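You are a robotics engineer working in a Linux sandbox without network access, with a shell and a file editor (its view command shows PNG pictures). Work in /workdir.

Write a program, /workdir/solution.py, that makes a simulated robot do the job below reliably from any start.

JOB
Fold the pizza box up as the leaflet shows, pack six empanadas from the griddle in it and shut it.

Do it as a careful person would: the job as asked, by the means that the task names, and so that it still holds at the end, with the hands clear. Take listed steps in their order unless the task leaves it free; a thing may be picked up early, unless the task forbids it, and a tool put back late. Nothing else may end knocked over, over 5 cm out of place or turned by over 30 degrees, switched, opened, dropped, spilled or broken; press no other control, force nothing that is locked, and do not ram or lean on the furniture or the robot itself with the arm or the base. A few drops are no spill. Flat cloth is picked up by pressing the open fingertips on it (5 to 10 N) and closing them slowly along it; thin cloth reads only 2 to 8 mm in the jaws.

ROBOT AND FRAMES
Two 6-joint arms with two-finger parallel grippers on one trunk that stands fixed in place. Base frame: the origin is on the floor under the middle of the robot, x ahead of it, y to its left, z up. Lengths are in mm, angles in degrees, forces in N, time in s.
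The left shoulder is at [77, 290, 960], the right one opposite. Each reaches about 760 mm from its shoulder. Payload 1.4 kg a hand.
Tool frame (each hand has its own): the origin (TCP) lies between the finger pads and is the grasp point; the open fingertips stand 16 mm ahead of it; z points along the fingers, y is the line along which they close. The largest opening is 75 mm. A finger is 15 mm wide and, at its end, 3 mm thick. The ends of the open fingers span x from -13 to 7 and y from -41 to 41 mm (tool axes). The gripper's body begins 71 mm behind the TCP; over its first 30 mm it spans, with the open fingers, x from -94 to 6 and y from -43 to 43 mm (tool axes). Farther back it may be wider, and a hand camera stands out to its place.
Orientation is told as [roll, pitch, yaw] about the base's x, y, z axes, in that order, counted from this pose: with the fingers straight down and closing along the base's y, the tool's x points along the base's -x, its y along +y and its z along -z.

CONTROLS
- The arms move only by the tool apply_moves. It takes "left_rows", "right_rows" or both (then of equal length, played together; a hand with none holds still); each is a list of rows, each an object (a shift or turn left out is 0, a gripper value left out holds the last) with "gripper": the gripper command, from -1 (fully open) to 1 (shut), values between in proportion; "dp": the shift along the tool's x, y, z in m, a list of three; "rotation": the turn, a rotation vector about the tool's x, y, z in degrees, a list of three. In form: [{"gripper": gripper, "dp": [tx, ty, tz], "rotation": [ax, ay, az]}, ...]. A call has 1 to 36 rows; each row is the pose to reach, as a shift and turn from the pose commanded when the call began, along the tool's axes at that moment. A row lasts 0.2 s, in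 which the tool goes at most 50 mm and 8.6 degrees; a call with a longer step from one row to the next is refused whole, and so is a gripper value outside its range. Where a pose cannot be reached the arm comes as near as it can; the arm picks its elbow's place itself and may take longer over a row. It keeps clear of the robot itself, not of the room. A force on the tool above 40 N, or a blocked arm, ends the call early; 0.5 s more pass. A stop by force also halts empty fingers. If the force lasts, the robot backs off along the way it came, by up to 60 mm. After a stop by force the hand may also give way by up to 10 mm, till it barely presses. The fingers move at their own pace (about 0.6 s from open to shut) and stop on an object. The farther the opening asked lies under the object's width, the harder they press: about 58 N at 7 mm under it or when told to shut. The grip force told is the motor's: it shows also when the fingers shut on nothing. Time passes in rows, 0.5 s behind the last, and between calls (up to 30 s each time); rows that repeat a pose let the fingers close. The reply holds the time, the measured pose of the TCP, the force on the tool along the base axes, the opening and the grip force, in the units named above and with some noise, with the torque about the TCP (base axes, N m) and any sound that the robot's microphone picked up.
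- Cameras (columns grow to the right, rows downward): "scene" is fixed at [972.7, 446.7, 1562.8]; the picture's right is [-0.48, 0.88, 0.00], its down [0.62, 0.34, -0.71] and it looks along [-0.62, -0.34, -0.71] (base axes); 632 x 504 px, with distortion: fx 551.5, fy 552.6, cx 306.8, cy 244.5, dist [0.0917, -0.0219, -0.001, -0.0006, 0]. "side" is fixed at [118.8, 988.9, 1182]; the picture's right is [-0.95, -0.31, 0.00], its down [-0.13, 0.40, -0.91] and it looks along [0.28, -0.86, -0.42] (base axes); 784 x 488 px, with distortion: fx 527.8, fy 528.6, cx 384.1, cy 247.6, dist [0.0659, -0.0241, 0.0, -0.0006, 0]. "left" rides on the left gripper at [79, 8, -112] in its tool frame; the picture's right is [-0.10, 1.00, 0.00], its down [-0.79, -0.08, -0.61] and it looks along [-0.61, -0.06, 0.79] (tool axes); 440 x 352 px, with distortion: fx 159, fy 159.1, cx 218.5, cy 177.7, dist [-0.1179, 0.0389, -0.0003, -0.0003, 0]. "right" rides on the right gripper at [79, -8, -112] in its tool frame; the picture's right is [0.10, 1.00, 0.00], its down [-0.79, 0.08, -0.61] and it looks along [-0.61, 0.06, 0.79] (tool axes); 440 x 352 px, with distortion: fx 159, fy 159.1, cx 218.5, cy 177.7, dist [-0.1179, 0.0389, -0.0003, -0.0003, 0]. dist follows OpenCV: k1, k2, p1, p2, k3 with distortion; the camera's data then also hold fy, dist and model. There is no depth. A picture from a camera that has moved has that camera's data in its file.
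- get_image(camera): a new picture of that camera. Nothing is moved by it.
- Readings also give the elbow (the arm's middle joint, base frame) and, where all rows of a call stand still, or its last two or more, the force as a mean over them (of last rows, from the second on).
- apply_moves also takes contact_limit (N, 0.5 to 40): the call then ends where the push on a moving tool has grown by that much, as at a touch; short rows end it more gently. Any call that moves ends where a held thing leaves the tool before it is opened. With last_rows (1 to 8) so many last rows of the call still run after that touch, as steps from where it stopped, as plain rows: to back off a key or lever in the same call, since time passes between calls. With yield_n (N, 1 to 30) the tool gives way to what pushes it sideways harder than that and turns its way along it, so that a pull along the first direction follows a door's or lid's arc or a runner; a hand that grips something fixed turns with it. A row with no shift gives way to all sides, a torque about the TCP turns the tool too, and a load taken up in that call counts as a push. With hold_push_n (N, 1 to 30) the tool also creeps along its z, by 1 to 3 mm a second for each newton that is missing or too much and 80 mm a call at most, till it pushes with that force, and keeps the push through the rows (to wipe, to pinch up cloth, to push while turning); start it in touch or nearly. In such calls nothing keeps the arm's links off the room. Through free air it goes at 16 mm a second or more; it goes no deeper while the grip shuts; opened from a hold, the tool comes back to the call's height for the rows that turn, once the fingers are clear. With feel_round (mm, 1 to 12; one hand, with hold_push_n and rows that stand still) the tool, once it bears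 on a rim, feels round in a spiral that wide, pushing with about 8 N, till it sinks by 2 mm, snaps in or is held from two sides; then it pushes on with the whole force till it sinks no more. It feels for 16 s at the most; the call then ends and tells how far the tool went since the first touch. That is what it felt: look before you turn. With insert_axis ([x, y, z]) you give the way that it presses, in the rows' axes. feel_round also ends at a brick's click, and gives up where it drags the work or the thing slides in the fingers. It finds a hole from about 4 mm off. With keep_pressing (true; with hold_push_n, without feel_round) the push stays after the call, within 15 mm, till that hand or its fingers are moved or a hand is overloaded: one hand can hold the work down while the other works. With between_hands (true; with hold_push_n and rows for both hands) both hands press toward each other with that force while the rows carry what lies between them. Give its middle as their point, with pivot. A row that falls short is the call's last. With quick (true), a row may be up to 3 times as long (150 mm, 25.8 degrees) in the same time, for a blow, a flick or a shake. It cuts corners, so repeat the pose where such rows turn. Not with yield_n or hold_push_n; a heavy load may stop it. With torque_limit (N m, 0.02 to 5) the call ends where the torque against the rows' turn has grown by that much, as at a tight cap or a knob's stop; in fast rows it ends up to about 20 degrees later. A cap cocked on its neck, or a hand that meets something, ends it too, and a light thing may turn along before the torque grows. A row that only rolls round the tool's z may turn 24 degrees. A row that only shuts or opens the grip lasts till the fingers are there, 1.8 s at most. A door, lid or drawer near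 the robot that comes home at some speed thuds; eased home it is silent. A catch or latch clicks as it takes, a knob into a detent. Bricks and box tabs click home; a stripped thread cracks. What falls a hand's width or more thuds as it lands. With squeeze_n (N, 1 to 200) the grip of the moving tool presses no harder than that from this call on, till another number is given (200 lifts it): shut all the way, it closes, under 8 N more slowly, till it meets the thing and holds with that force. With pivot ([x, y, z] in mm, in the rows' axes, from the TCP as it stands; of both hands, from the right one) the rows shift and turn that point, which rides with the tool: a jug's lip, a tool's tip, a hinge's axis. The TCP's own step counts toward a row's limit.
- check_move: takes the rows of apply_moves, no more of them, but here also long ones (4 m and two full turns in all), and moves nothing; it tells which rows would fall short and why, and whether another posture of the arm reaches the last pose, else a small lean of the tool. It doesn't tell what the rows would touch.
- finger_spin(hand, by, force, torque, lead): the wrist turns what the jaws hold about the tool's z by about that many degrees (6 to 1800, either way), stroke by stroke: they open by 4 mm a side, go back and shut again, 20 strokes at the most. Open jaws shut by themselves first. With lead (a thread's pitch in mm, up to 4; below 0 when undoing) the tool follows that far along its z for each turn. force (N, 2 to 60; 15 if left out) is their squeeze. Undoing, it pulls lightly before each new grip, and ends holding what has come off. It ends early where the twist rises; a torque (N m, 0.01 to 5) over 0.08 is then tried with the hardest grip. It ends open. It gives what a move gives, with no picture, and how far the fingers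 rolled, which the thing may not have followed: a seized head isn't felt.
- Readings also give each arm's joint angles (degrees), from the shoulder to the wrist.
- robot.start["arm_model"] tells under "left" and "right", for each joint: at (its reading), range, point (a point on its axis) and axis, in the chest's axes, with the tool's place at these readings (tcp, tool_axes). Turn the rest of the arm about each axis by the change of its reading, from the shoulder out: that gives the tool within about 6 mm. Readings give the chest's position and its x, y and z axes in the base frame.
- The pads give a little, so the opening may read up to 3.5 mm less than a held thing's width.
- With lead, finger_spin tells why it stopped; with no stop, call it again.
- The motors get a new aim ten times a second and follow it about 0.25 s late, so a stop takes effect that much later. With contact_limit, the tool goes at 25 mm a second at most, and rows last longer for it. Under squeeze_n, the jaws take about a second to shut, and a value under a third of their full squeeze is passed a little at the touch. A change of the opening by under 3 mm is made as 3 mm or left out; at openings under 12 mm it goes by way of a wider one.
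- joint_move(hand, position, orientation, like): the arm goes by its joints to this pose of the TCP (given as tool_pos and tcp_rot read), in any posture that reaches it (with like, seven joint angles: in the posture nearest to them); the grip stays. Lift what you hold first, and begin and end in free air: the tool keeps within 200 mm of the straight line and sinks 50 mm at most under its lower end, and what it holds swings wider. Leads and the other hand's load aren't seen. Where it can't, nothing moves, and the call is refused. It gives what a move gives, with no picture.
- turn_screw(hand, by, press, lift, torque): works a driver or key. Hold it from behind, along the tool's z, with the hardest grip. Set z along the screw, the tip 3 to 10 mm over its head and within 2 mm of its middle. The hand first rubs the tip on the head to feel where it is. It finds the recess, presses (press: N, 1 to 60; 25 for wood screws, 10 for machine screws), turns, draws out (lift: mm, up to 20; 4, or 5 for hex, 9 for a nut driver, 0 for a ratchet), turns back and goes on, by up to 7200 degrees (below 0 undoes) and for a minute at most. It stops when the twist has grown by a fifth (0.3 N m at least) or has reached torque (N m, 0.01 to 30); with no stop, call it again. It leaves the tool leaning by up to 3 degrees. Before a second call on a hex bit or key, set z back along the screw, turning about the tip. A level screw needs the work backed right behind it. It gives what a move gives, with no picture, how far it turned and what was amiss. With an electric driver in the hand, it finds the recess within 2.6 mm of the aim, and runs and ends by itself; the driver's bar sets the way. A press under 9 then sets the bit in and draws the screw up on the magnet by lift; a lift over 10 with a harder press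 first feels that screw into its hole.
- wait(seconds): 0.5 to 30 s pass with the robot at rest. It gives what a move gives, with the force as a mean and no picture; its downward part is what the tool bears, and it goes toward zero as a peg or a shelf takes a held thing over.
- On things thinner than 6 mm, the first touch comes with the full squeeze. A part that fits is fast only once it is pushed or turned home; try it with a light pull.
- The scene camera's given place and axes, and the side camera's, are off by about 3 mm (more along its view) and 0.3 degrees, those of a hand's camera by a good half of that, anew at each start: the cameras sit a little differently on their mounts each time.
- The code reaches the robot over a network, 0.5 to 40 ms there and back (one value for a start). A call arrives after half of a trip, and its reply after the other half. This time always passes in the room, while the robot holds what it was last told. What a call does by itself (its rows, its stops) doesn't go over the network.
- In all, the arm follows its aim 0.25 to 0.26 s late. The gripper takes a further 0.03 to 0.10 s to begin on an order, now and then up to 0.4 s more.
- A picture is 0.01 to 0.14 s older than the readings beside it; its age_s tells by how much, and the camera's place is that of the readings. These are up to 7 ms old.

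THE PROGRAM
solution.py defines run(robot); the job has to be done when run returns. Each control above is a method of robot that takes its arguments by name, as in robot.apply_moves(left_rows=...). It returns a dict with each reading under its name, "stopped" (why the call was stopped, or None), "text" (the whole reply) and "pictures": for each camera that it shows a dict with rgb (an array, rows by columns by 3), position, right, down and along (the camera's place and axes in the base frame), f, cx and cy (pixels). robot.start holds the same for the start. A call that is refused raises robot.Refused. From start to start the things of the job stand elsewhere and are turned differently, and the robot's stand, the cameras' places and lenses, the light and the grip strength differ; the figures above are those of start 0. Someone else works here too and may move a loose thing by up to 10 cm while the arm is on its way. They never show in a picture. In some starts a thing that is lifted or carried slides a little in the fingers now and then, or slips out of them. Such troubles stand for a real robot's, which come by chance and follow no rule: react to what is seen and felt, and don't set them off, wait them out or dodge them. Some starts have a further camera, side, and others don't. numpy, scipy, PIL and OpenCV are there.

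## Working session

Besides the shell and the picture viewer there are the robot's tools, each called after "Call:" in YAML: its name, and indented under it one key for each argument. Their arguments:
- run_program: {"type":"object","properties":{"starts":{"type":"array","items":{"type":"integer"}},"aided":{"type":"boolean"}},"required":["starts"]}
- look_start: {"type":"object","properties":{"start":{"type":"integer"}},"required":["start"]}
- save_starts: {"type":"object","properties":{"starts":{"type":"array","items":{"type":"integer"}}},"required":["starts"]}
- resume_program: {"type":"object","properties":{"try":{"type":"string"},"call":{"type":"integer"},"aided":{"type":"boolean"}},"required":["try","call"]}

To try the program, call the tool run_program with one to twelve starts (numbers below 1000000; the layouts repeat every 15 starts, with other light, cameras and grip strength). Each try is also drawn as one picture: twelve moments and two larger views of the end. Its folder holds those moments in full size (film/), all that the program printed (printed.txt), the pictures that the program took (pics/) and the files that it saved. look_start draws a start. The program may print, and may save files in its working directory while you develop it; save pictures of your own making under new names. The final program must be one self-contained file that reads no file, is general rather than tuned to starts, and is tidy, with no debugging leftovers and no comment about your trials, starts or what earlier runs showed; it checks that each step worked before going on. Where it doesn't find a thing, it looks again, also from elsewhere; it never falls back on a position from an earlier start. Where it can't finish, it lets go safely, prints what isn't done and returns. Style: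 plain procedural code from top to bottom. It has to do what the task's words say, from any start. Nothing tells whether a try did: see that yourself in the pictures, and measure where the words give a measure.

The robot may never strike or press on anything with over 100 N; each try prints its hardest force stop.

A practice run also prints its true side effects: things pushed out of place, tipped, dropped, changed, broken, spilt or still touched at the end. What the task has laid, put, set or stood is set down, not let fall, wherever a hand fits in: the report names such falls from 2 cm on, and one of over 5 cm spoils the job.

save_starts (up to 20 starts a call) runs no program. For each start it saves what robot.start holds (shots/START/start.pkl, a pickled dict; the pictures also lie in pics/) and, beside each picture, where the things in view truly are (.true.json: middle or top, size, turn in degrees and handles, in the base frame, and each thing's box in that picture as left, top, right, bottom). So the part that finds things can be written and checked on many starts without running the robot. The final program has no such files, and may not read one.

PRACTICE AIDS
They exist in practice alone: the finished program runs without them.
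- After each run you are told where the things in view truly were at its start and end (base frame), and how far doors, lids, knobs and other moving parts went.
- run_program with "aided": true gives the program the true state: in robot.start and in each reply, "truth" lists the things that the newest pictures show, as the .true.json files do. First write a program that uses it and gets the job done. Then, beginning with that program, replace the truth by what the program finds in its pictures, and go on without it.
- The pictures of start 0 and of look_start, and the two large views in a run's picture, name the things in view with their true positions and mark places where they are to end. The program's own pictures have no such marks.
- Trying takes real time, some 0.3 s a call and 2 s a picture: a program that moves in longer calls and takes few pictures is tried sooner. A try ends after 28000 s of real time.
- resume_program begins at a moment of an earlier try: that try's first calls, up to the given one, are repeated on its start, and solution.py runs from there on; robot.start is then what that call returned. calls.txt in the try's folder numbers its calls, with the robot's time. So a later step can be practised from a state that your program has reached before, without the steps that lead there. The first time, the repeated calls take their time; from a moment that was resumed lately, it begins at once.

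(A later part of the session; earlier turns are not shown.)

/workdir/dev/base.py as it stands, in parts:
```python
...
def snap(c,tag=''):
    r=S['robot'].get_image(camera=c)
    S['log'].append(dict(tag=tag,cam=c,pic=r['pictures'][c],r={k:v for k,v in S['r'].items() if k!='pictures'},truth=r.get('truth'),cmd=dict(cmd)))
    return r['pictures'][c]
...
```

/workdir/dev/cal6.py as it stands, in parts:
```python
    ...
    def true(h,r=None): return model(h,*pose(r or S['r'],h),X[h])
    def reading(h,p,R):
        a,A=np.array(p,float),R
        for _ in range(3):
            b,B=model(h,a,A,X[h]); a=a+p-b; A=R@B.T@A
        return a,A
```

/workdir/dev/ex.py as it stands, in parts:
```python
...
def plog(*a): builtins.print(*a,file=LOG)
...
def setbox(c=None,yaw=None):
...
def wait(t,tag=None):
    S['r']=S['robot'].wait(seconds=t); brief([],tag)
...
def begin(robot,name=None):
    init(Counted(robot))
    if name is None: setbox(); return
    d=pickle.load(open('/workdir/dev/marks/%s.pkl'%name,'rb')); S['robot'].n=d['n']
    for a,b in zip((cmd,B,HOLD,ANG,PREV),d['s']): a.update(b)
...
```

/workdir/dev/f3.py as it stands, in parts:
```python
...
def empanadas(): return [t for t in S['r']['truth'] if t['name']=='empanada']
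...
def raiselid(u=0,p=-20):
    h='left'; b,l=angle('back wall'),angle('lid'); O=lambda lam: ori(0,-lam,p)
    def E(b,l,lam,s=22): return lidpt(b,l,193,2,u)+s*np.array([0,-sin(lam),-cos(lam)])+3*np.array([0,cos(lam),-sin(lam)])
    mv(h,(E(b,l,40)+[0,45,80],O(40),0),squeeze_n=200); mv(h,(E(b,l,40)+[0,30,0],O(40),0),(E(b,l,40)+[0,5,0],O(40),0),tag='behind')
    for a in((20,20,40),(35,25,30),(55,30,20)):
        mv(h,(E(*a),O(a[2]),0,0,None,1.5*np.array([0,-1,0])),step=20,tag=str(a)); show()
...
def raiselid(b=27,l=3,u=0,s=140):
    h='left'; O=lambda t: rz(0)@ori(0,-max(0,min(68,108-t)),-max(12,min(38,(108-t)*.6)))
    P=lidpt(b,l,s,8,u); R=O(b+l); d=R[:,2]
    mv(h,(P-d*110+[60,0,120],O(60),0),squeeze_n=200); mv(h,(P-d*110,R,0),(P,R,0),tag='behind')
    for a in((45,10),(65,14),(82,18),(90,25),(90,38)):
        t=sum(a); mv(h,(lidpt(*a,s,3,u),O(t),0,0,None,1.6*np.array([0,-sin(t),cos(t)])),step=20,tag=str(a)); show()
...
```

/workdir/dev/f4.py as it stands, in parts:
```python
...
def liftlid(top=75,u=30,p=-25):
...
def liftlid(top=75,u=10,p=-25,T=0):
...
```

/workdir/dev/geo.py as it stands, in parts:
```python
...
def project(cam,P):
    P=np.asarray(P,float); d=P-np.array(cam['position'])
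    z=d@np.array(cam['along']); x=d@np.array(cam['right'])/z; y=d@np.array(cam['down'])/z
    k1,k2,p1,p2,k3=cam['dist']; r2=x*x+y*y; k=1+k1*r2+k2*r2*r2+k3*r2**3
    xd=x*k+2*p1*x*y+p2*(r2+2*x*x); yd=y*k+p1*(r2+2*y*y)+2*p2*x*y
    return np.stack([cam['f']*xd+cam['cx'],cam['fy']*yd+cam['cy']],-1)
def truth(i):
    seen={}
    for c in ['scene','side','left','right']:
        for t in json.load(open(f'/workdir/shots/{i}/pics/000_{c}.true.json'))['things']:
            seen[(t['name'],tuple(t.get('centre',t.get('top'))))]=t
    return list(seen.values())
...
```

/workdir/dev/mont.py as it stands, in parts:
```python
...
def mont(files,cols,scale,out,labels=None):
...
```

```bash
cd /workdir; ./lg 90 220 | grep -v '^: $' | sed -n '1,12p;/^138/,$p'
```

```text
/workdir/runs/093_start6/
6
(37.8, 12.4) (37.2, 13.8)
   (left the tool, row 0)
(35.6, 11.5) (35.6, 11.2)
(37.4, 9.9) (37.4, 10.0)
   (left the tool, row 0)
(36.1, 0.1) (36.1, 0.0)
(37.2, 12.3) (37.2, 12.3)
(36.1, 17.2) (36.7, 5.8)
packed: box=390,58,741/2/0
MARK packed2 /093_start6 473
138: l [  7  20 125] F[-7  4 -3] w0/40.1 LID=49 BW=91
150: l [ 5 36 95] F[ 2  1 -4] w0/40.4 LID=59
MARK ajar /093_start6 526
over: r [  -2 -104  115][ -1 -29 114] F[-1 -3 -1] w75/0.0 lid flap=61 LID=67
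stop: l [ -1 103  41] F[ 5 -3 -1] w0/40.3 
th22 e[-1  5  1] lag[ 1  0  0 -2 -2  1]: r [ -1 -87 105][ -2 -12 106] F[-3 -1 -3] w75/0.0 BW=90 lid flap=89 LID=68
: lid flap=90
th20 e[-1  5 -1] lag[ 1  0  0 -3 -2  1]: r [ -1 -79  96][-1 -4 99] F[-1  1 -3] w75/0.0 BW=88 lid flap=107 LID=72
th17 e[-1  5 -1] lag[ 1  1  0 -3 -2  1]: r [ -1 -79  86][-1 -5 91] F[-2 -1 -3] w75/0.0 BW=86 lid flap=108 LID=78 LBE=92 RBE=92
: lid flap=107
th13 e[-1  5  0] lag[ 0  0  0 -3 -2  0]: r [ -1 -82  74][-1 -7 82] F[-6 -4 -4] w75/0.3 lid flap=108 LID=82 LBE=89 RBE=89
th9 e[0 6 5] lag[ 0  0  1 -2  0  0]: r [  0 -84  66][  0 -10  76] F[-4 -4 -4] w75/0.2 BW=87 LID=84
th7 e[0 7 5] lag[ 0  0  1 -1  1  0]: r [  0 -85  63][  0 -11  74] F[ 2  0 -4] w75/0.2 LID=85 RW=91
off: r [  -5 -131   61][ -5 -56  62] F[-5 -4  1] w75/0.1 box=390,54,741/2/0 BW=90 lid flap=92 LBE=90 RBE=90 LID=88
home: r [  -9 -149   54][ -9 -74  52] F[-3 -3 -8] w75/0.0 lid flap=89 LID=92
dwell: 
rest: lid flap=88
later: 
```

```bash
cd /workdir
cat runs/093_start6/calls.txt | sed -n '405,425p' | cut -c1-200
```

```text
405 734.2 s apply_moves
406 734.3 s get_image
407 734.4 s get_image
408 735.4 s wait
409 736.6 s apply_moves
410 736.6 s get_image
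411 737.7 s wait
412 738.4 s apply_moves
413 740.0 s apply_moves
414 740.9 s apply_moves
415 742.3 s apply_moves
416 744.4 s apply_moves
417 746.1 s apply_moves
418 748.7 s apply_moves
419 751.1 s apply_moves
420 751.1 s get_image
421 752.1 s wait
422 753.0 s apply_moves
423 754.5 s apply_moves
424 755.6 s apply_moves
425 756.3 s apply_moves
```

```bash
cd /workdir; cat > solution.py <<'EOF'
import sys,time; sys.path.insert(0,'/workdir/dev')
from f4 import *
def run(robot):
    begin(robot); h='right'; setbox([0,0],0)
    def g(w,e=0,**k):
        t=S['r']['clock']; r=S['r']=robot.apply_moves(right_rows=[dict(gripper=1-w/37.5,dp=[e,0,0])],**k); return r[h+'_gripper_width'],r['clock']-t
    mv('left',([350,300,200],ori(0),75))
    R=ori(3); P=np.array([359,-125,10.]); Y=lambda: min(empanadas(),key=lambda e:np.hypot(e['centre'][0]-359,e['centre'][1]+125))['centre'][1]
    mv(h,(P+[0,0,50],R,55),squeeze_n=200); snap(h); mv(h,(P,R,55),step=15); plog(empanadas()[0])
    def setup(): mv(h,(P-[0,12,0],R,55),(P+[0,9,0],R,55),step=3); return Y()
    for w0,e,sq in((73,0,200),(61.4,1.5e-3,200),(58,0,200),(59,0,200),(73,0,2)):
        g(55,squeeze_n=sq); y=setup(); out=[]
        for i in range(25):
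            a=g(w0,-e); b=g(55,e); S['r']=robot.wait(seconds=.5); d=Y()-y
            out.append('%.1f/%.1f(%.1f)%s'%(a[0],b[0],b[1],'*%.0f'%d if d>.5 else ''))
            if d>.5: y=setup()
        plog(w0,e,sq,*out)
EOF
```

```text
(no output)
```

Call:
run_program:
  starts: [6]
  aided: true

```text
start 6: the program ran to its end; ended at 542 s after 421 calls; force stops 0; side effects: none; picture: runs/094_start6/film.png
truly, at the start (base frame, mm): pizza box middle [408.0, 156.0, 741.0], turned 8.0 degrees; empanada middle [358.0, -203.0, 757.0], turned -6.0 degrees; pizza box inside top [408.0, 158.0, 743.0], turned 8.0 degrees; empanada middle [460.0, -205.0, 757.0], turned 5.0 degrees; empanada middle [359.0, -125.0, 757.0], turned 3.0 degrees; empanada middle [563.0, -207.0, 757.0], turned -3.0 degrees; empanada middle [462.0, -127.0, 757.0], turned -4.0 degrees; empanada middle [565.0, -129.0, 757.0], turned 4.0 degrees; pizza box left side middle [283.0, 138.0, 741.0], turned to 0.0 degrees (shut 90.0, open 0.0); pizza box left front ear middle [301.0, 12.0, 741.0], turned to -0.0 degrees (shut 90.0, open 0.0); pizza box front wall middle [427.0, 30.0, 741.0], turned to -0.0 degrees (shut 90.0, open 0.0); pizza box wall top middle [431.0, 2.0, 741.0], turned to -0.0 degrees (shut 90.0, open 0.0); pizza box inner wall middle [435.0, -27.0, 741.0], turned to 0.0 degrees (shut 90.0, open 0.0); pizza box left back ear middle [265.0, 263.0, 741.0], turned to 0.0 degrees (shut 90.0, open 0.0); pizza box back wall middle [390.0, 282.0, 741.0], turned to -0.0 degrees (shut 90.0, open 0.0); griddle middle [461.0, -168.0, 745.0], turned -91.0 degrees
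truly, at the end (base frame, mm): pizza box middle [408.0, 156.0, 741.0], turned 8.0 degrees; empanada middle [356.0, -198.0, 757.0], turned -7.0 degrees; pizza box inside top [408.0, 158.0, 743.0], turned 8.0 degrees; empanada middle [459.0, -202.0, 757.0], turned 4.0 degrees; empanada middle [339.0, -129.0, 757.0], turned 18.0 degrees; empanada middle [562.0, -205.0, 757.0], turned -4.0 degrees; empanada middle [462.0, -124.0, 757.0], turned -5.0 degrees; empanada middle [564.0, -127.0, 757.0], turned 3.0 degrees; griddle middle [460.0, -163.0, 745.0], turned -92.0 degrees; pizza box inner wall middle [435.0, -27.0, 741.0], turned to 0.0 degrees (shut 90.0, open 0.0); pizza box wall top middle [431.0, 2.0, 741.0], turned to -0.0 degrees (shut 90.0, open 0.0); pizza box left front ear middle [301.0, 12.0, 741.0], turned to -0.0 degrees (shut 90.0, open 0.0); pizza box front wall middle [427.0, 30.0, 741.0], turned to -0.0 degrees (shut 90.0, open 0.0); pizza box back wall middle [390.0, 282.0, 741.0], turned to -0.0 degrees (shut 90.0, open 0.0); pizza box left back ear middle [265.0, 263.0, 741.0], turned to 0.0 degrees (shut 90.0, open 0.0); pizza box lid middle [373.0, 403.0, 741.0], turned to 0.0 degrees (shut 90.0, open 0.0)
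truly, parts that move: pizza box left side turns from 90 (shut) to 0 (open) degrees: 0 at the start, 0 to 0 on the way, 0 at the end; pizza box left front ear turns from 90 (shut) to 0 (open) degrees: -0 at the start, -0 to -0 on the way, -0 at the end; pizza box front wall turns from 90 (shut) to 0 (open) degrees: -0 at the start, -0 to -0 on the way, -0 at the end; pizza box wall top turns from 90 (shut) to 0 (open) degrees: -0 at the start, -0 to -0 on the way, -0 at the end; pizza box inner wall turns from 90 (shut) to 0 (open) degrees: 0 at the start, 0 to 0 on the way, 0 at the end; pizza box left back ear turns from 90 (shut) to 0 (open) degrees: 0 at the start, 0 to 0 on the way, 0 at the end; pizza box back wall turns from 90 (shut) to 0 (open) degrees: -0 at the start, -0 to -0 on the way, -0 at the end; pizza box lid turns from 90 (shut) to 0 (open) degrees: 0 at the start, 0 to 0 on the way, 0 at the end
```

```bash
cd /workdir; ./lg 90 700
```

```text
/workdir/runs/094_start6/
{'name': 'empanada', 'centre': [358.0, -203.0, 757.0], 'size': [83.0, 43.0, 27.0], 'yaw': -6.0, 'tilt': 0, 'foot_top_z': [744.0, 771.0]}
73 0 200 72.8/55.0(0.9)*2 72.8/54.8(0.9)*1 72.8/54.8(0.9)*1 72.6/54.8(0.9) 72.6/54.8(0.9)*1 72.6/54.8(0.9)*1 72.6/54.8(1.0) 72.6/54.8(1.0) 72.6/54.8(0.9) 72.6/54.8(0.9) 72.6/54.8(0.9) 72.6/54.8(0.9) 72.6/54.8(0.9) 72.6/54.6(1.0) 72.6/54.6(1.0) 72.6/54.6(1.0) 72.6/54.6(1.0) 72.6/54.6(0.9) 72.6/55.4(0.9) 73.5/55.4(0.9) 73.5/55.4(0.9) 73.3/55.2(0.9) 73.3/55.2(0.9) 73.3/55.2(0.9) 73.3/55.2(1.0)
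61.4 0.0015 200 61.2/55.2(0.8)*2 61.2/55.2(1.2)*1 61.2/55.2(1.2)*1 61.2/55.2(0.7) 61.2/55.2(1.2)*1 61.2/55.2(0.7)*1 61.2/55.2(0.8)*2 61.2/55.2(1.2)*3 61.2/55.2(0.7) 61.2/55.2(1.2) 61.2/55.2(1.2) 61.2/55.2(1.3) 61.2/55.2(1.3) 61.2/55.2(0.7) 61.2/55.2(0.7) 61.2/55.2(1.2) 61.2/55.2(1.3) 61.2/55.2(0.7)*1 61.2/55.2(1.3)*1 61.4/55.2(1.3) 61.4/55.2(0.7) 61.4/55.2(0.7) 61.4/55.2(1.2) 61.4/55.2(1.3) 61.4/55.2(1.3)
58 0 200 58.3/55.2(0.7)*1 58.3/55.2(1.3) 58.3/55.2(1.2) 58.3/55.2(0.7) 58.3/55.2(1.2) 58.3/55.2(1.2) 58.3/55.2(0.8) 58.3/55.2(0.7) 58.3/55.2(0.7) 58.3/55.4(1.2) 58.3/55.4(1.2) 58.3/55.4(1.3)*1 58.3/55.4(1.2)*2 58.3/55.4(0.7)*3 58.3/55.4(0.7)*1 58.3/55.4(0.8)*1 58.3/55.4(1.3) 58.3/55.4(1.3) 58.3/55.4(0.7) 58.3/55.4(0.7) 58.3/55.4(1.2) 58.3/55.4(1.3) 58.5/55.4(0.8) 58.5/55.4(0.7) 58.5/55.4(1.2)
59 0 200 59.4/54.6(0.9)*1 59.4/54.6(0.9)*1 59.4/54.6(0.8) 59.4/54.6(0.7)*1 59.4/54.6(1.0) 59.4/54.6(0.8) 59.4/54.6(1.0) 59.4/54.6(0.7) 59.4/54.6(0.9)*1 58.5/54.6(1.3)*1 58.5/54.6(1.3) 58.5/54.6(1.3) 58.5/54.6(1.3) 58.5/54.6(1.3) 58.5/54.6(1.2) 58.5/54.6(1.2) 58.5/54.6(1.3) 58.5/54.6(0.8) 58.5/54.8(1.3) 58.7/54.8(0.7) 58.7/54.8(0.7) 58.7/54.8(0.7) 58.7/54.8(1.2)*1 58.7/54.8(1.3) 58.7/54.8(0.7)
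73 0 2 72.6/53.7(1.7)*1 72.6/53.7(1.7) 72.6/53.7(1.7) 72.6/53.9(1.7) 72.8/53.9(1.7)*1 72.8/54.8(1.6) 72.6/54.8(1.5) 72.6/54.8(1.5)*1 72.6/53.7(1.7)*1 72.6/54.8(1.8)*1 72.6/53.7(1.7)*1 72.6/53.7(1.7) 72.6/54.8(1.7) 72.6/54.8(1.5) 72.8/53.9(1.7) 72.8/54.8(1.7) 72.8/54.8(1.5) 72.8/54.8(1.6) 72.8/54.8(1.6) 72.6/54.8(1.6) 72.6/54.8(1.6) 72.6/54.8(1.6) 72.6/54.8(1.5) 72.6/54.8(1.7) 72.6/54.8(1.7)
```

```bash
cd /workdir; cat > solution.py <<'EOF'
import sys,time; sys.path.insert(0,'/workdir/dev')
from f4 import *
from collections import Counter
def run(robot):
    begin(robot); h='right'; setbox([0,0],0)
    def g(w,n=1,**k):
        r=S['r']=robot.apply_moves(right_rows=[dict(gripper=1-w/37.5)]*n,**k); return r[h+'_gripper_width'],r[h+'_grasp_force'],'!' if r['stopped'] else ''
    def w8():
        r=S['r']=robot.wait(seconds=1); return r[h+'_gripper_width'],r[h+'_grasp_force']
    mv('left',([350,300,200],ori(0),75))
    for k,(x,y,a,sq,w0,w) in enumerate(((359,-125,3,2,52,40.5),(358,-203,-6,4,52,40.5),(462,-127,-4,6,52,41),(460,-205,5,7.9,52,41),(565,-129,4,200,44.3,41.2),(563,-207,-3,7.9,50,40.3))):
        R=ori(a,0,-30*(k>1)); P=np.array([x+4*(k>1),y,11.])
        mv(h,(P+[0,0,50],R,60),squeeze_n=sq); snap(h); wait(.5)
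        if not [e for e in empanadas() if np.hypot(e['centre'][0]-x,e['centre'][1]-y)<6]: plog(k,'moved'); continue
        mv(h,(P,R,60),step=15); C=Counter(); n=0
        for i in range(40):
            g(w0); a=g(w); b=w8(); C['%.1f/%.0f%s'%a+('>%.1f/%.0f'%b if abs(a[0]-b[0])>.3 or abs(a[1]-b[1])>1.5 else '')]+=1; n=(n+1)*(b[1]<.4)
            if n>2: break
        plog(k+1,sq,w0,w,'n',i+1,dict(C))
        mv(h,*[(P,R,60)]*2,(P+[0,0,50],R,60))
EOF
```

```text
(no output)
```

Call:
run_program:
  starts: [6]
  aided: true

```text
start 6: the program ran to its end; ended at 718 s after 568 calls; force stops 0; side effects: wj empanada1 broken; wj empanada5 broken; picture: runs/095_start6/film.png
truly, at the start (base frame, mm): pizza box middle [408.0, 156.0, 741.0], turned 8.0 degrees; empanada middle [358.0, -203.0, 757.0], turned -6.0 degrees; pizza box inside top [408.0, 158.0, 743.0], turned 8.0 degrees; empanada middle [460.0, -205.0, 757.0], turned 5.0 degrees; empanada middle [359.0, -125.0, 757.0], turned 3.0 degrees; empanada middle [563.0, -207.0, 757.0], turned -3.0 degrees; empanada middle [462.0, -127.0, 757.0], turned -4.0 degrees; empanada middle [565.0, -129.0, 757.0], turned 4.0 degrees; pizza box left side middle [283.0, 138.0, 741.0], turned to 0.0 degrees (shut 90.0, open 0.0); pizza box left front ear middle [301.0, 12.0, 741.0], turned to -0.0 degrees (shut 90.0, open 0.0); pizza box front wall middle [427.0, 30.0, 741.0], turned to -0.0 degrees (shut 90.0, open 0.0); pizza box wall top middle [431.0, 2.0, 741.0], turned to -0.0 degrees (shut 90.0, open 0.0); pizza box inner wall middle [435.0, -27.0, 741.0], turned to 0.0 degrees (shut 90.0, open 0.0); pizza box left back ear middle [265.0, 263.0, 741.0], turned to 0.0 degrees (shut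 90.0, open 0.0); pizza box back wall middle [390.0, 282.0, 741.0], turned to -0.0 degrees (shut 90.0, open 0.0); griddle middle [461.0, -168.0, 745.0], turned -91.0 degrees
truly, at the end (base frame, mm): pizza box middle [408.0, 156.0, 741.0], turned 8.0 degrees; empanada middle [357.0, -202.0, 757.0], turned -6.0 degrees; pizza box inside top [408.0, 158.0, 743.0], turned 8.0 degrees; empanada middle [461.0, -204.0, 757.0], turned 5.0 degrees; empanada middle [359.0, -126.0, 757.0], turned 3.0 degrees; empanada middle [564.0, -206.0, 757.0], turned -3.0 degrees; empanada middle [463.0, -126.0, 757.0], turned -4.0 degrees; empanada middle [565.0, -130.0, 757.0], turned 3.0 degrees; griddle middle [461.0, -168.0, 745.0], turned -91.0 degrees; pizza box back wall middle [390.0, 282.0, 741.0], turned to -0.0 degrees (shut 90.0, open 0.0); pizza box inner wall middle [435.0, -27.0, 741.0], turned to 0.0 degrees (shut 90.0, open 0.0); pizza box left back ear middle [265.0, 263.0, 741.0], turned to 0.0 degrees (shut 90.0, open 0.0); pizza box lid middle [373.0, 403.0, 741.0], turned to 0.0 degrees (shut 90.0, open 0.0); pizza box left lid wing middle [256.0, 390.0, 741.0], turned to 0.0 degrees (shut 90.0, open 0.0); pizza box wall top middle [431.0, 2.0, 741.0], turned to -0.0 degrees (shut 90.0, open 0.0); pizza box right front ear middle [552.0, 48.0, 741.0], turned to -0.0 degrees (shut 90.0, open 0.0)
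truly, parts that move: pizza box left side turns from 90 (shut) to 0 (open) degrees: 0 at the start, 0 to 0 on the way, 0 at the end; pizza box left front ear turns from 90 (shut) to 0 (open) degrees: -0 at the start, -0 to -0 on the way, -0 at the end; pizza box front wall turns from 90 (shut) to 0 (open) degrees: -0 at the start, -0 to -0 on the way, -0 at the end; pizza box wall top turns from 90 (shut) to 0 (open) degrees: -0 at the start, -0 to -0 on the way, -0 at the end; pizza box inner wall turns from 90 (shut) to 0 (open) degrees: 0 at the start, 0 to 0 on the way, 0 at the end; pizza box left back ear turns from 90 (shut) to 0 (open) degrees: 0 at the start, 0 to 0 on the way, 0 at the end; pizza box back wall turns from 90 (shut) to 0 (open) degrees: -0 at the start, -0 to -0 on the way, -0 at the end; pizza box lid turns from 90 (shut) to 0 (open) degrees: 0 at the start, 0 to 0 on the way, 0 at the end
```

```bash
cd /workdir; ./lg 90 700
```

```text
/workdir/runs/095_start6/
1 2 52 40.5 n 15 {'41.6/1': 1, '40.3/4': 2, '40.7/3': 2, '39.4/8!': 2, '40.7/3!': 1, '41.8/2': 1, '40.3/5!': 1, '40.0/4!': 2, '40.3/4!>40.7/0': 1, '38.7/0': 1, '39.8/0': 1}
2 4 52 40.5 n 40 {'40.5/4!': 3, '39.8/5': 2, '40.0/5': 5, '40.7/3': 3, '39.8/6': 2, '40.3/4': 3, '40.5/4': 8, '40.5/5': 6, '40.7/2': 1, '40.3/5': 3, '40.9/3': 1, '40.7/4': 1, '40.0/6': 1, '40.3/4!': 1}
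3 6 52 41 n 40 {'39.6/4': 1, '40.3/3': 1, '40.0/4': 7, '40.5/2': 1, '40.9/2': 1, '40.0/5': 3, '40.3/5': 3, '40.3/4': 11, '40.7/3': 5, '40.9/3': 1, '40.7/2': 2, '40.5/4': 3, '39.8/5': 1}
4 7.9 52 41 n 40 {'39.8/5': 1, '40.0/4': 2, '40.3/4': 4, '40.9/2': 1, '40.3/5': 7, '40.7/3': 3, '40.0/5': 3, '40.5/4': 9, '40.9/3': 5, '40.5/5': 4, '40.7/4': 1}
5 200 44.3 41.2 n 4 {'41.4/1': 1, '41.4/0': 3}
6 7.9 50 40.3 n 40 {'39.6/4': 1, '40.3/3!': 1, '39.8/6': 1, '39.6/7!': 1, '39.4/8!': 4, '39.6/8>39.2/7': 1, '40.7/3': 7, '40.5/12>39.4/6': 1, '39.8/5': 4, '40.7/4': 4, '40.3/11>39.4/7': 2, '40.5/4!': 2, '40.0/5': 1, '39.8/10>39.4/8': 1, '39.4/7!': 2, '40.5/3': 2, '39.8/4': 1, '40.0/4': 2, '40.5/11>39.6/7': 1, '40.5/4': 1}
```

```bash
cd /workdir
cat dev/pnp.py dev/geo.py dev/mont.py; ls shots/0 shots/0/pics; python3 - <<'EOF'
import pickle,json,glob
for i in range(15):
    s=pickle.load(open(f'shots/{i}/start.pkl','rb'))
    T={}
    for f in glob.glob(f'shots/{i}/pics/*.true.json'):
        d=json.load(open(f)); d=d if isinstance(d,list) else d.get('things',d)
        for t in d: T.setdefault(t['name'],set()).add(tuple(t.get('size',[])))
    print(i,list(s['pictures']),s['chest position'],s['left_tool_pos'],s['right_tool_pos'],T.get('empanada'),T.get('griddle'),{c:(p['rgb'].shape[:2],round(p['f'])) for c,p in s['pictures'].items() if c in('left','right')})
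print(s.keys()); print({k:v for k,v in s['pictures']['left'].items() if k!='rgb'})
EOF
python3 dev/mont.py dev/out/m.png 5 0.7 $(for i in $(seq 0 14); do echo shots/$i/pics/000_left.png; done)
```

```text
import numpy as np,cv2,pickle,sys
from base import *
from geo import project,boxpose
from scipy.optimize import least_squares
HALF=[(0,390.3),(81,390.3),(92,348),(98.5,348),(98.5,341),(141,324),(141,207),(133,190),(125,178),(114,166),(104,159.5),(104.5,158.5),(141.5,158.5),(151.5,138),(151.5,99),(153.3,98),(153.3,-98),(151.5,-99),(151.5,-138),(141.5,-158.5),(104.5,-158.5),(101.5,-153),(99.5,-154),(96.5,-209.5),(73,-209.5),(72,-212.5),(40,-212.5),(39,-209.5),(0,-209.5)]
POLY=np.array(HALF+[(-u,v) for u,v in HALF[-2:0:-1]],float)
def samples(step=5):
    P=[];N=[];I=[]
    for i,(a,b) in enumerate(zip(POLY,np.roll(POLY,-1,0))):
        L=np.linalg.norm(b-a)
        if L<12: continue
        t=(b-a)/L
        for s in np.linspace(3,L-3,int(L/step)): P.append(a+t*s);N.append([-t[1],t[0]]);I.append(i)
    return np.array(P),np.array(N),np.array(I)
SP,SN,SI=samples()
def camRT(c): return np.array(c['position']),np.c_[c['right'],c['down'],c['along']]
def withRT(c,p,R): d=dict(c);d.update(position=p,right=R[:,0],down=R[:,1],along=R[:,2]);return d
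def fit(cam,c,yaw,ranges=(25,18,10,6,4,3,3),dbg=None):
    Rb=rz(np.degrees(yaw)); P=np.c_[SP,0*SI+0.]@Rb.T+[c[0],c[1],743]; Q=P+np.c_[SN,0*SI]@Rb.T; T=P+np.c_[SN[:,1],-SN[:,0],0*SI]@Rb.T
    im=cam['rgb'].astype(np.float32); p,R=camRT(cam); U,_,Vt=np.linalg.svd(R);R=U@Vt
    p0,Rs=p,R
    for rg in ranges:
        cc=withRT(cam,p,R); a=project(cc,P); t=project(cc,T)-a; t/=np.linalg.norm(t,axis=1)[:,None]; n=np.c_[-t[:,1],t[:,0]]; n*=np.sign(((project(cc,Q)-a)*n).sum(1))[:,None]
        s=np.arange(-rg-4,rg+4.01,0.5); g=(a[:,None]+n[:,None]*s[None,:,None]).astype(np.float32)
        pr=cv2.remap(im,g[...,0],g[...,1],cv2.INTER_LINEAR)
        B=pr[...,2]; wood=(pr[...,0]-B)/(pr[...,0]+10)
        gr=B[:,6:-10]-B[:,10:-6]
        ok=(wood[:,16:]>0.33)&(wood[:,:-16]<0.28)&(B[:,:-16]>70)
        sc=np.where(ok,gr,0); k=sc.argmax(1); i=np.arange(len(k)); v=(sc[i,k]>15)&(k>0)&(k<sc.shape[1]-1)&((P-p)@R[:,2]>20)&(a>2).all(1)&(a<np.array(im.shape[1::-1])-3).all(1)
        k=np.clip(k,1,sc.shape[1]-2); den=gr[i,k-1]-2*gr[i,k]+gr[i,k+1]
        off=s[8:-8][k]+0.5*np.clip(0.5*(gr[i,k-1]-gr[i,k+1])/np.where(abs(den)<1e-6,1,den),-1,1)
        m=(a+n*off[:,None])[v]; nn=n[v]
        def res(x):
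            c2=withRT(cam,p0+x[:3],Rot.from_rotvec(x[3:6]/100).as_matrix()@Rs)
            return np.r_[((project(c2,P[v])-m)*nn).sum(1)+x[6],x[:3]/20*rg/6,x[3:6]/10*rg/6,x[6]*3]
        x0=np.r_[p-p0,Rot.from_matrix(R@Rs.T).as_rotvec()*100,0]
        o=least_squares(res,x0,loss='cauchy',f_scale=max(0.4,rg/8)); p=p0+o.x[:3];R=Rot.from_rotvec(o.x[3:6]/100).as_matrix()@Rs
    e=o.fun[:-7]; cov=np.linalg.inv(o.jac.T@o.jac)*0.3**2
    if dbg is not None:
        d=cv2.resize(cam['rgb'][...,::-1],None,fx=2,fy=2); 
        for q in project(withRT(cam,p,R),P[(P-p)@R[:,2]>20]): cv2.circle(d,tuple(np.clip(q*2+1,-9,2000).astype(int)),1,(0,0,255),-1)
        for q in m: cv2.circle(d,tuple((q*2+1).astype(int)),1,(255,0,0),-1)
        dbg.append(d)
    return p,R,v.sum(),np.median(abs(e)),cov,o.x[6],(SI[v],e)
def handpose(l,p,R):
    pc,Rc=camRT(l['pic']); pt,Rt=pose(l['r'],l['cam']); U,_,Vt=np.linalg.svd(Rc);Rc=U@Vt
    D=R@Rc.T; return p+D@(pt-pc),D@Rt
if __name__=='__main__':
    L=pickle.load(open(sys.argv[1]+'/log.pkl','rb')); out=[];dbg=[]
    c,yaw=boxpose([t for l in L for t in l['truth']])
    for l in L:
        if l['tag']!='cal': continue
        h=l['cam'];p,R,n,e,cov,b,_=fit(l['pic'],c,yaw,dbg=dbg); pt,Rt=pose(l['r'],h); ph,Rh=handpose(l,p,R)
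        q=joints(l['r'],h); qt=ik(h,ph,Rh)
        print(h[0],n,'%.2f %.2f'%(e,b),np.sqrt(np.diag(cov))[:3].max().round(1),'dp',ph-pt,'dr',np.degrees(Rot.from_matrix(Rh@Rt.T).as_rotvec()),'q',q.round(0),'dq',qt-q if qt is not None else None)
        out.append(dict(h=h,q=q,pt=pt,Rt=Rt,ph=ph,Rh=Rh,n=n,e=e,cov=cov,cmd=l['cmd'][h],F=l['r'][h+'_wrist_force']))
    pickle.dump(out,open(sys.argv[1]+'/cal.pkl','wb'))
    from mont import mont
    mont(dbg[::4],4,0.5,'/workdir/dev/out/a.png')
import json,pickle,numpy as np,cv2,collections
def project(cam,P):
    P=np.asarray(P,float); d=P-np.array(cam['position'])
    z=d@np.array(cam['along']); x=d@np.array(cam['right'])/z; y=d@np.array(cam['down'])/z
    k1,k2,p1,p2,k3=cam['dist']; r2=x*x+y*y; k=1+k1*r2+k2*r2*r2+k3*r2**3
    xd=x*k+2*p1*x*y+p2*(r2+2*x*x); yd=y*k+p1*(r2+2*y*y)+2*p2*x*y
    return np.stack([cam['f']*xd+cam['cx'],cam['fy']*yd+cam['cy']],-1)
def truth(i):
    seen={}
    for c in ['scene','side','left','right']:
        for t in json.load(open(f'/workdir/shots/{i}/pics/000_{c}.true.json'))['things']:
            seen[(t['name'],tuple(t.get('centre',t.get('top'))))]=t
    return list(seen.values())
def boxpose(T):
    b=[t for t in T if t['name']=='pizza box'][0]
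    c=np.array(b['centre']); yaw=np.radians(b['yaw'])
    # refine
    angs=[]
    for t in T:
        if t['name'] in('pizza box front wall','pizza box wall top','pizza box inner wall'):
            d=c-np.array(t['centre']); angs.append((np.arctan2(d[1],d[0])-np.pi/2,np.hypot(d[0],d[1])**2))
        if t['name'] in('pizza box back wall','pizza box lid','pizza box lid flap'):
            d=np.array(t['centre'])-c; angs.append((np.arctan2(d[1],d[0])-np.pi/2,np.hypot(d[0],d[1])**2))
    if angs:
        a=np.array(angs); yaw=np.average(a[:,0],weights=a[:,1])
    return c,yaw
if __name__=='__main__':
    acc=collections.defaultdict(list)
    ims=[]
    for i in range(15):
        T=truth(i); c,yaw=boxpose(T)
        R=np.array([[np.cos(yaw),-np.sin(yaw),0],[np.sin(yaw),np.cos(yaw),0],[0,0,1]])
        for t in T:
            if 'pivot' in t:
                acc[t['name']].append(np.r_[(np.array(t['centre'])-c)@R,(np.array(t['pivot'])-c)@R,np.array(t['axis'])@R,(np.array(t['handles'][0])-c)@R if 'handles' in t else [0,0,0]])
        d=pickle.load(open(f'/workdir/shots/{i}/start.pkl','rb'))
        for cn in ['scene','side']:
            cam=d['pictures'][cn]
            u,v=np.meshgrid(np.arange(-200,200,0.5),np.arange(450,-250,-0.5))
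            P=c+np.stack([u,v,0*u+1.5],-1)@R.T
            px=project(cam,P).astype(np.float32)
            ims.append(cv2.remap(cam['rgb'][...,::-1],px[...,0],px[...,1],cv2.INTER_CUBIC))
    np.set_printoptions(precision=1,suppress=True,linewidth=200)
    for k,v in acc.items(): print(k,len(v),np.mean(v,0))
    np.save('/workdir/dev/out/rect.npy',np.array(ims))
    from mont import mont
    mont(ims,10,0.22,'/workdir/dev/out/a.png',list(range(30)))
import sys,cv2,numpy as np
def mont(files,cols,scale,out,labels=None):
    ims=[]
    for i,f in enumerate(files):
        im=cv2.imread(f) if isinstance(f,str) else f
        im=cv2.resize(im,None,fx=scale,fy=scale,interpolation=cv2.INTER_AREA if scale<1 else cv2.INTER_CUBIC)
        lab=labels[i] if labels else (f.split('/')[-1] if isinstance(f,str) else '')
        cv2.putText(im,str(lab),(3,14),0,0.5,(0,0,0),3);cv2.putText(im,str(lab),(3,14),0,0.5,(0,255,255),1)
        ims.append(im)
    h=max(i.shape[0] for i in ims);w=max(i.shape[1] for i in ims)
    rows=(len(ims)+cols-1)//cols
    o=np.zeros((rows*h,cols*w,3),np.uint8)
    for i,im in enumerate(ims):
        r,c=divmod(i,cols);o[r*h:r*h+im.shape[0],c*w:c*w+im.shape[1]]=im
    cv2.imwrite(out,o)
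if __name__=='__main__':
    mont(sys.argv[4:],int(sys.argv[2]),float(sys.argv[3]),sys.argv[1])
shots/0:
pics
start.pkl

shots/0/pics:
000_left.json
000_left.png
000_left.true.json
000_right.json
000_right.png
000_right.true.json
000_scene.json
000_scene.png
000_scene.true.json
000_side.json
000_side.png
000_side.true.json
0 ['scene', 'right', 'left', 'side'] [0.0, -0.2, 959.8] [311.1, 119.6, 952.6] [244.1, -483.0, 976.0] {(83.0, 43.0, 27.0)} None {'right': ((352, 440), 159), 'left': ((352, 440), 159)}
1 ['scene', 'right', 'left', 'side'] [0.1, 0.1, 960.1] [273.5, -0.2, 953.2] [226.0, -607.3, 953.4] {(83.0, 43.0, 27.0)} None {'right': ((352, 440), 159), 'left': ((352, 440), 159)}
2 ['scene', 'right', 'left', 'side'] [0.0, -0.1, 959.8] [273.8, -5.9, 953.1] [351.0, -343.0, 952.5] {(83.0, 43.0, 27.0)} {(170.0, 320.0, 10.0)} {'right': ((352, 440), 159), 'left': ((352, 440), 159)}
3 ['scene', 'right', 'left', 'side'] [0.1, -0.1, 960.2] [262.8, 72.0, 1005.5] [374.2, -282.8, 952.2] {(83.0, 43.0, 27.0)} {(170.0, 320.0, 10.0)} {'right': ((352, 440), 159), 'left': ((352, 440), 159)}
4 ['scene', 'right', 'left', 'side'] [0.1, -0.1, 959.8] [306.7, 131.8, 952.7] [271.2, -449.1, 1008.7] {(83.0, 43.0, 27.0)} None {'right': ((352, 440), 159), 'left': ((352, 440), 159)}
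5 ['scene', 'right', 'left', 'side'] [-0.0, 0.1, 960.0] [267.4, 52.1, 977.0] [309.4, -240.5, 1021.8] {(83.0, 43.0, 27.0)} {(170.0, 320.0, 10.0)} {'right': ((352, 440), 159), 'left': ((352, 440), 159)}
6 ['scene', 'right', 'left', 'side'] [-0.1, 0.1, 960.1] [316.8, 98.0, 952.7] [321.8, -227.8, 993.7] {(83.0, 43.0, 27.0)} {(170.0, 320.0, 10.0)} {'right': ((352, 440), 159), 'left': ((352, 440), 159)}
7 ['scene', 'right', 'left', 'side'] [0.0, -0.0, 959.9] [314.3, 102.3, 980.6] [377.3, -278.5, 953.2] {(83.0, 43.0, 27.0)} {(170.0, 320.0, 10.0)} {'right': ((352, 440), 159), 'left': ((352, 440), 159)}
8 ['scene', 'right', 'left', 'side'] [-0.0, -0.0, 960.1] [324.6, 73.5, 953.1] [297.8, -259.0, 1002.5] {(83.0, 43.0, 27.0)} None {'right': ((352, 440), 159), 'left': ((352, 440), 159)}
9 ['scene', 'right', 'left', 'side'] [0.1, 0.1, 960.2] [268.1, 50.4, 952.8] [273.6, -577.2, 954.1] {(83.0, 43.0, 27.0)} None {'right': ((352, 440), 159), 'left': ((352, 440), 159)}
10 ['scene', 'right', 'left', 'side'] [0.1, 0.1, 960.0] [269.6, 39.4, 952.9] [269.1, -581.5, 953.2] {(83.0, 43.0, 27.0)} None {'right': ((352, 440), 159), 'left': ((352, 440), 159)}
11 ['scene', 'right', 'left', 'side'] [0.1, 0.0, 959.9] [268.3, 49.7, 990.0] [321.7, -229.1, 952.6] {(83.0, 43.0, 27.0)} {(170.0, 320.0, 10.0)} {'right': ((352, 440), 159), 'left': ((352, 440), 159)}
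12 ['scene', 'right', 'left', 'side'] [0.0, -0.1, 960.0] [267.0, 56.2, 953.2] [325.0, -222.4, 991.6] {(83.0, 43.0, 27.0)} {(170.0, 320.0, 10.0)} {'right': ((352, 440), 159), 'left': ((352, 440), 159)}
13 ['scene', 'right', 'left', 'side'] [0.3, -0.1, 959.8] [269.6, 46.1, 953.9] [315.8, -236.9, 953.6] {(83.0, 43.0, 27.0)} {(170.0, 320.0, 10.0)} {'right': ((352, 440), 159), 'left': ((352, 440), 159)}
14 ['scene', 'right', 'left', 'side'] [0.2, -0.0, 960.0] [268.2, 56.6, 973.7] [330.5, -215.3, 952.6] {(83.0, 43.0, 27.0)} {(170.0, 320.0, 10.0)} {'right': ((352, 440), 159), 'left': ((352, 440), 159)}
dict_keys(['stopped', 'text', 'clock', 'left_tool_pos', 'left_tcp_rot', 'left_wrist_force', 'left_torque', 'left_gripper_width', 'left_grasp_force', 'left_joint angles', 'left_elbow', 'right_tool_pos', 'right_tcp_rot', 'right_wrist_force', 'right_torque', 'right_gripper_width', 'right_grasp_force', 'right_joint angles', 'right_elbow', 'chest position', 'chest axes', 'pictures', 'arm_model'])
{'position': array([ 188.7,   63.6, 1086.3]), 'right': array([0.0967, 0.9953, 0.0028]), 'down': array([ 0.7853, -0.078 ,  0.6141]), 'along': array([ 0.6114, -0.0573, -0.7892]), 'f': 159.0, 'cx': 218.5, 'cy': 177.7, 'fy': 159.1, 'dist': array([-0.1179,  0.0389, -0.0003, -0.0003,  0.    ]), 'model': 'radial', 'age_s': 0.116}
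```

View /workdir/dev/out/m.png

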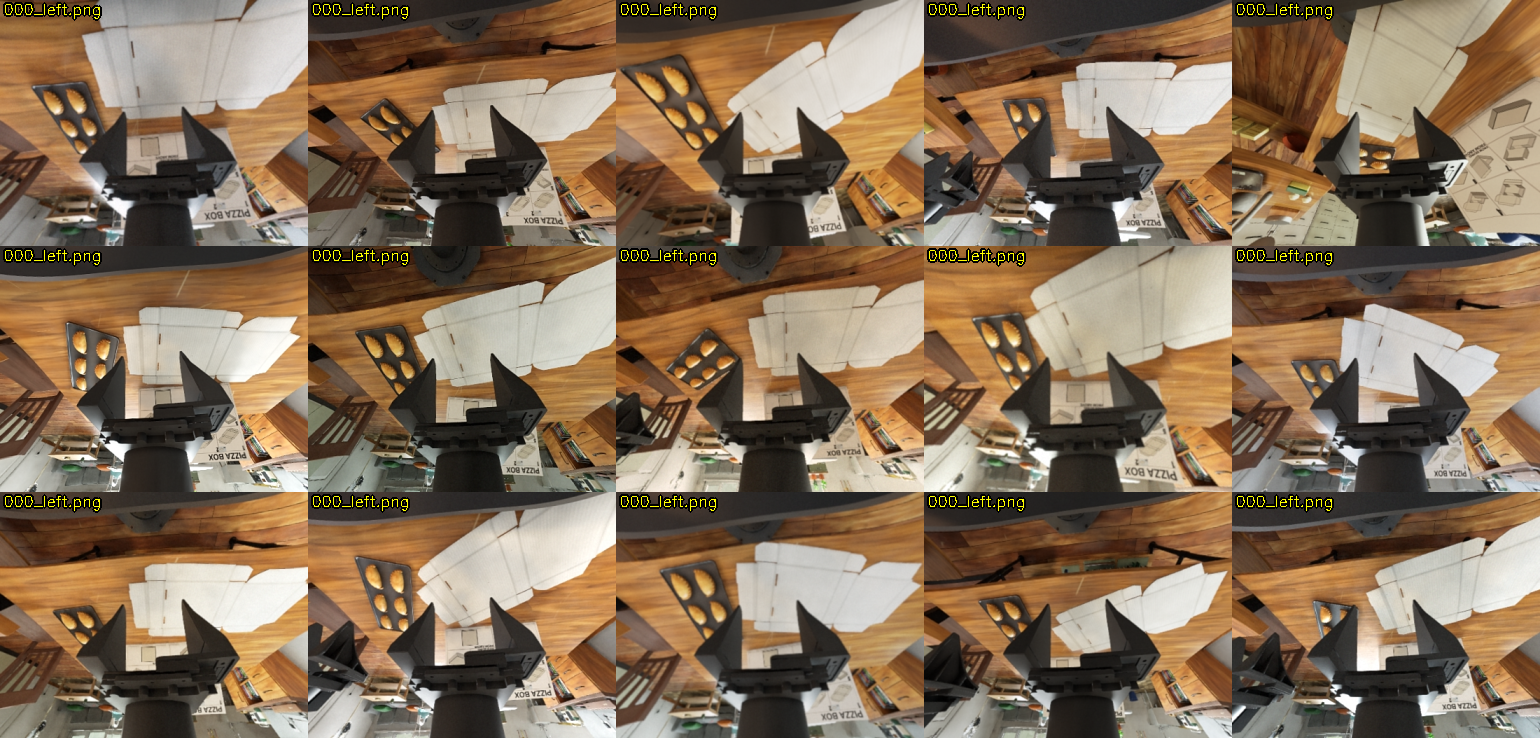

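```bash
cd /workdir; for r in 039 052 053 056 066 069 073 078; do echo $r $(ls runs/${r}_start6/pics/*.png | wc -l); done; python3 - <<'EOF'
import glob,sys
sys.path.insert(0,'dev')
from mont import mont
F=[]
for r,ks in(('039',(2,5)),('052',(1,3)),('053',(2,-1)),('066',(0,)),('069',(3,8,14)),('078',(1,)),('093',(6,))):
    f=sorted(glob.glob(f'runs/{r}_start6/pics/*_left.png')+glob.glob(f'runs/{r}_start6/pics/*_right.png'))
    F+=[f[k] for k in ks if k<len(f)]
print(F); mont(F,4,0.9,'dev/out/m.png')
EOF
```

```text
039 10
052 10
053 22
056 23
066 19
069 29
073 24
078 35
['runs/039_start6/pics/008_left.png', 'runs/039_start6/pics/037_left.png', 'runs/052_start6/pics/073_left.png', 'runs/052_start6/pics/092_left.png', 'runs/053_start6/pics/172_left.png', 'runs/053_start6/pics/215_right.png', 'runs/066_start6/pics/256_left.png', 'runs/069_start6/pics/412_right.png', 'runs/069_start6/pics/429_right.png', 'runs/069_start6/pics/447_right.png', 'runs/078_start6/pics/451_left.png']
```

View /workdir/dev/out/m.png

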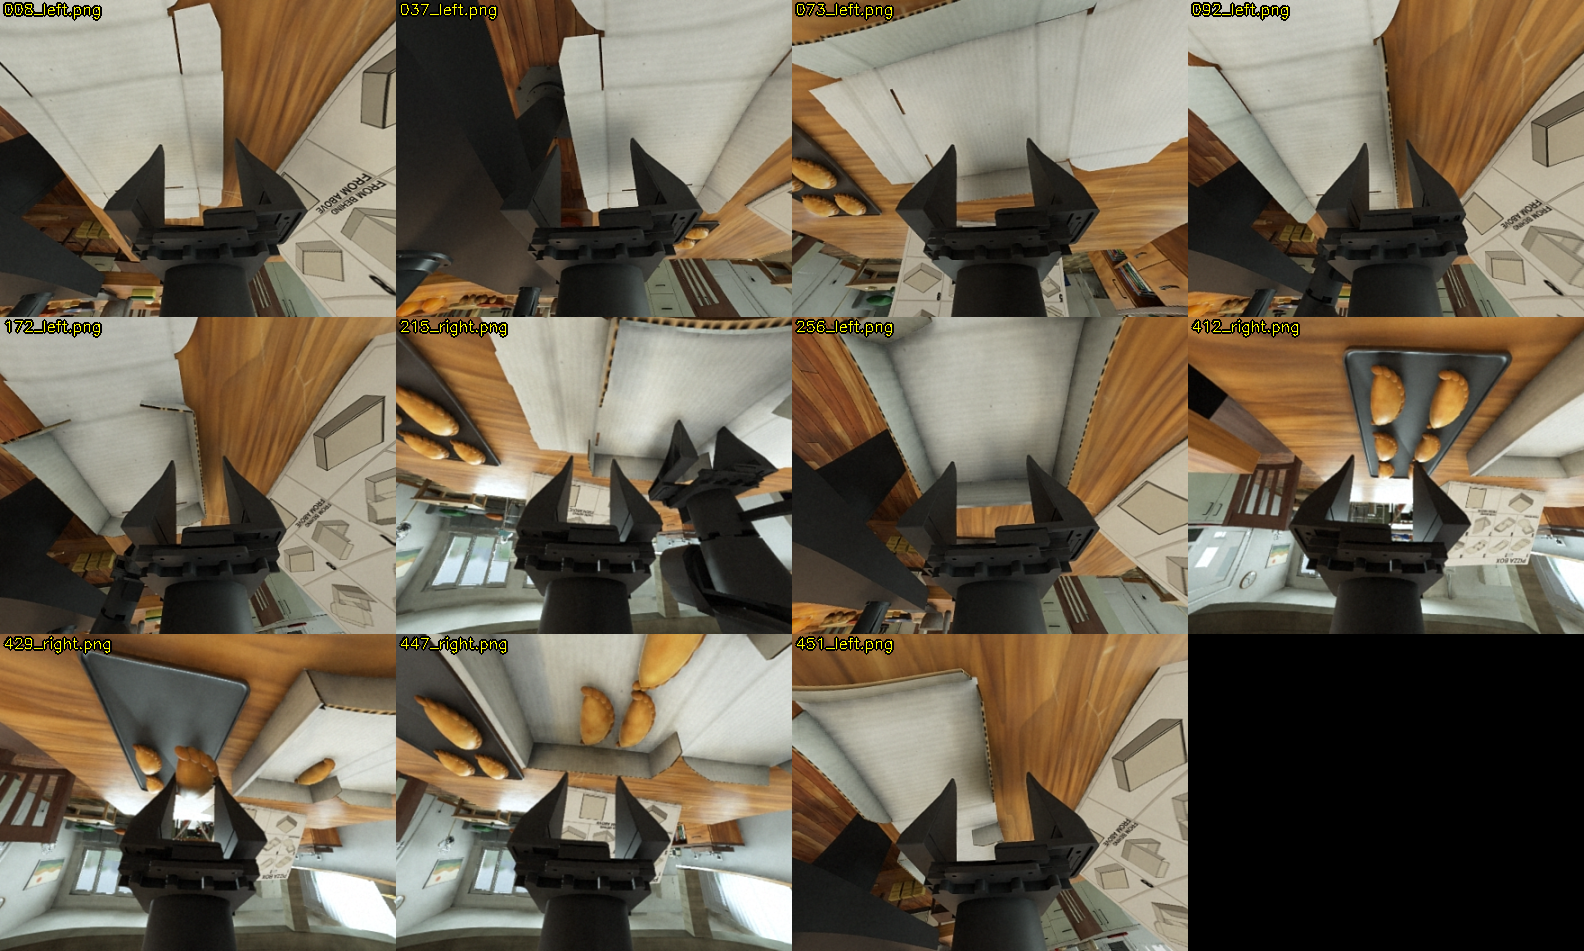

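```bash
cd /workdir; cat dev/top.py; python3 - <<'EOF'
import sys,pickle; sys.path.insert(0,'dev')
import numpy as np,cv2
from geo import *
from mont import mont
np.set_printoptions(precision=2,suppress=True,linewidth=200)
X=pickle.load(open('dev/x6.pkl','rb'))
for h in X: print(h,X[h][:6],X[h][6:10],X[h][10:13],X[h][13:16],X[h][16:19],X[h][19:])
D=pickle.load(open('runs/003_start6/cal.pkl','rb')); print(len(D))
ims=[]
for i in range(15):
    d=pickle.load(open(f'shots/{i}/start.pkl','rb')); cam=d['pictures']['side']
    y,x=np.meshgrid(np.arange(750,-550,-4.),np.arange(950,50,-4.))
    px=project(cam,np.stack([x,y,0*x+740],-1)).astype(np.float32)
    im=cv2.remap(cam['rgb'][...,::-1],px[...,0],px[...,1],cv2.INTER_LINEAR)
    f=lambda x,y:(int((750-y)/4),int((950-x)/4))
    for s in(1,-1): cv2.circle(im,f(60,300*s),int(520/4),(255,255,0),1)
    cv2.rectangle(im,f(247,-2),f(553,600),(0,0,255),1)
    for t in truth(i):
        if t['name']=='empanada': cv2.circle(im,f(*t['centre'][:2]),3,(0,255,0),-1)
    ims.append(im)
mont(ims,5,1,'dev/out/m.png',list(map(str,range(15))))
EOF
```

```text
from geo import *
from mont import mont
ims=[]
for i in range(15):
    T=truth(i); c,yaw=boxpose(T)
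    d=pickle.load(open(f'/workdir/shots/{i}/start.pkl','rb'))
    s=3.4
    Y,X=np.meshgrid(np.arange(800,-500,-s),np.arange(900,-60,-s))
    P=np.stack([X,Y,0*X+741],-1); cam=d['pictures']['scene']
    px=project(cam,P).astype(np.float32)
    im=cv2.remap(cam['rgb'][...,::-1],px[...,0],px[...,1],cv2.INTER_LINEAR)
    f=lambda x,y:(int((800-y)/s),int((900-x)/s))
    for y in(300,-300): cv2.circle(im,f(60,y),int(510/s),(255,255,0),1); cv2.circle(im,f(60,y),3,(0,0,255),-1)
    cv2.line(im,f(200,400),f(200,-400),(0,255,0),1)
    ims.append(im)
    g=([t for t in T if t['name']=='griddle']+[dict(centre=[0,0,0],yaw=0)])[0]; R=np.array([[np.cos(yaw),-np.sin(yaw)],[np.sin(yaw),np.cos(yaw)]])
    print(i,c[:2],round(np.degrees(yaw)),'griddle',g['centre'][:2],g['yaw'],((np.array(g['centre'][:2])-c[:2])@R).round(),'side' in d['pictures'])
mont(ims,4,1.0,'/workdir/dev/out/a.png',list(range(15)))
left [ 0.01 -0.28  0.37 -2.87 -1.04  0.01] [0.05 0.01 0.58 0.69] [-0.43 -0.82  0.16] [-0.03  0.05  0.62] [-7.69  3.32  3.77] [ 0.06 -0.69  0.15]
right [-0.46 -0.96  1.56  0.73  0.66  1.29] [ 0.09 -0.18  0.49  0.94] [ 0.98  0.89 -1.07] [-0.07 -0.25  0.6 ] [2.97 3.91 2.71] [-0.3  -0.89  0.62]
44
```

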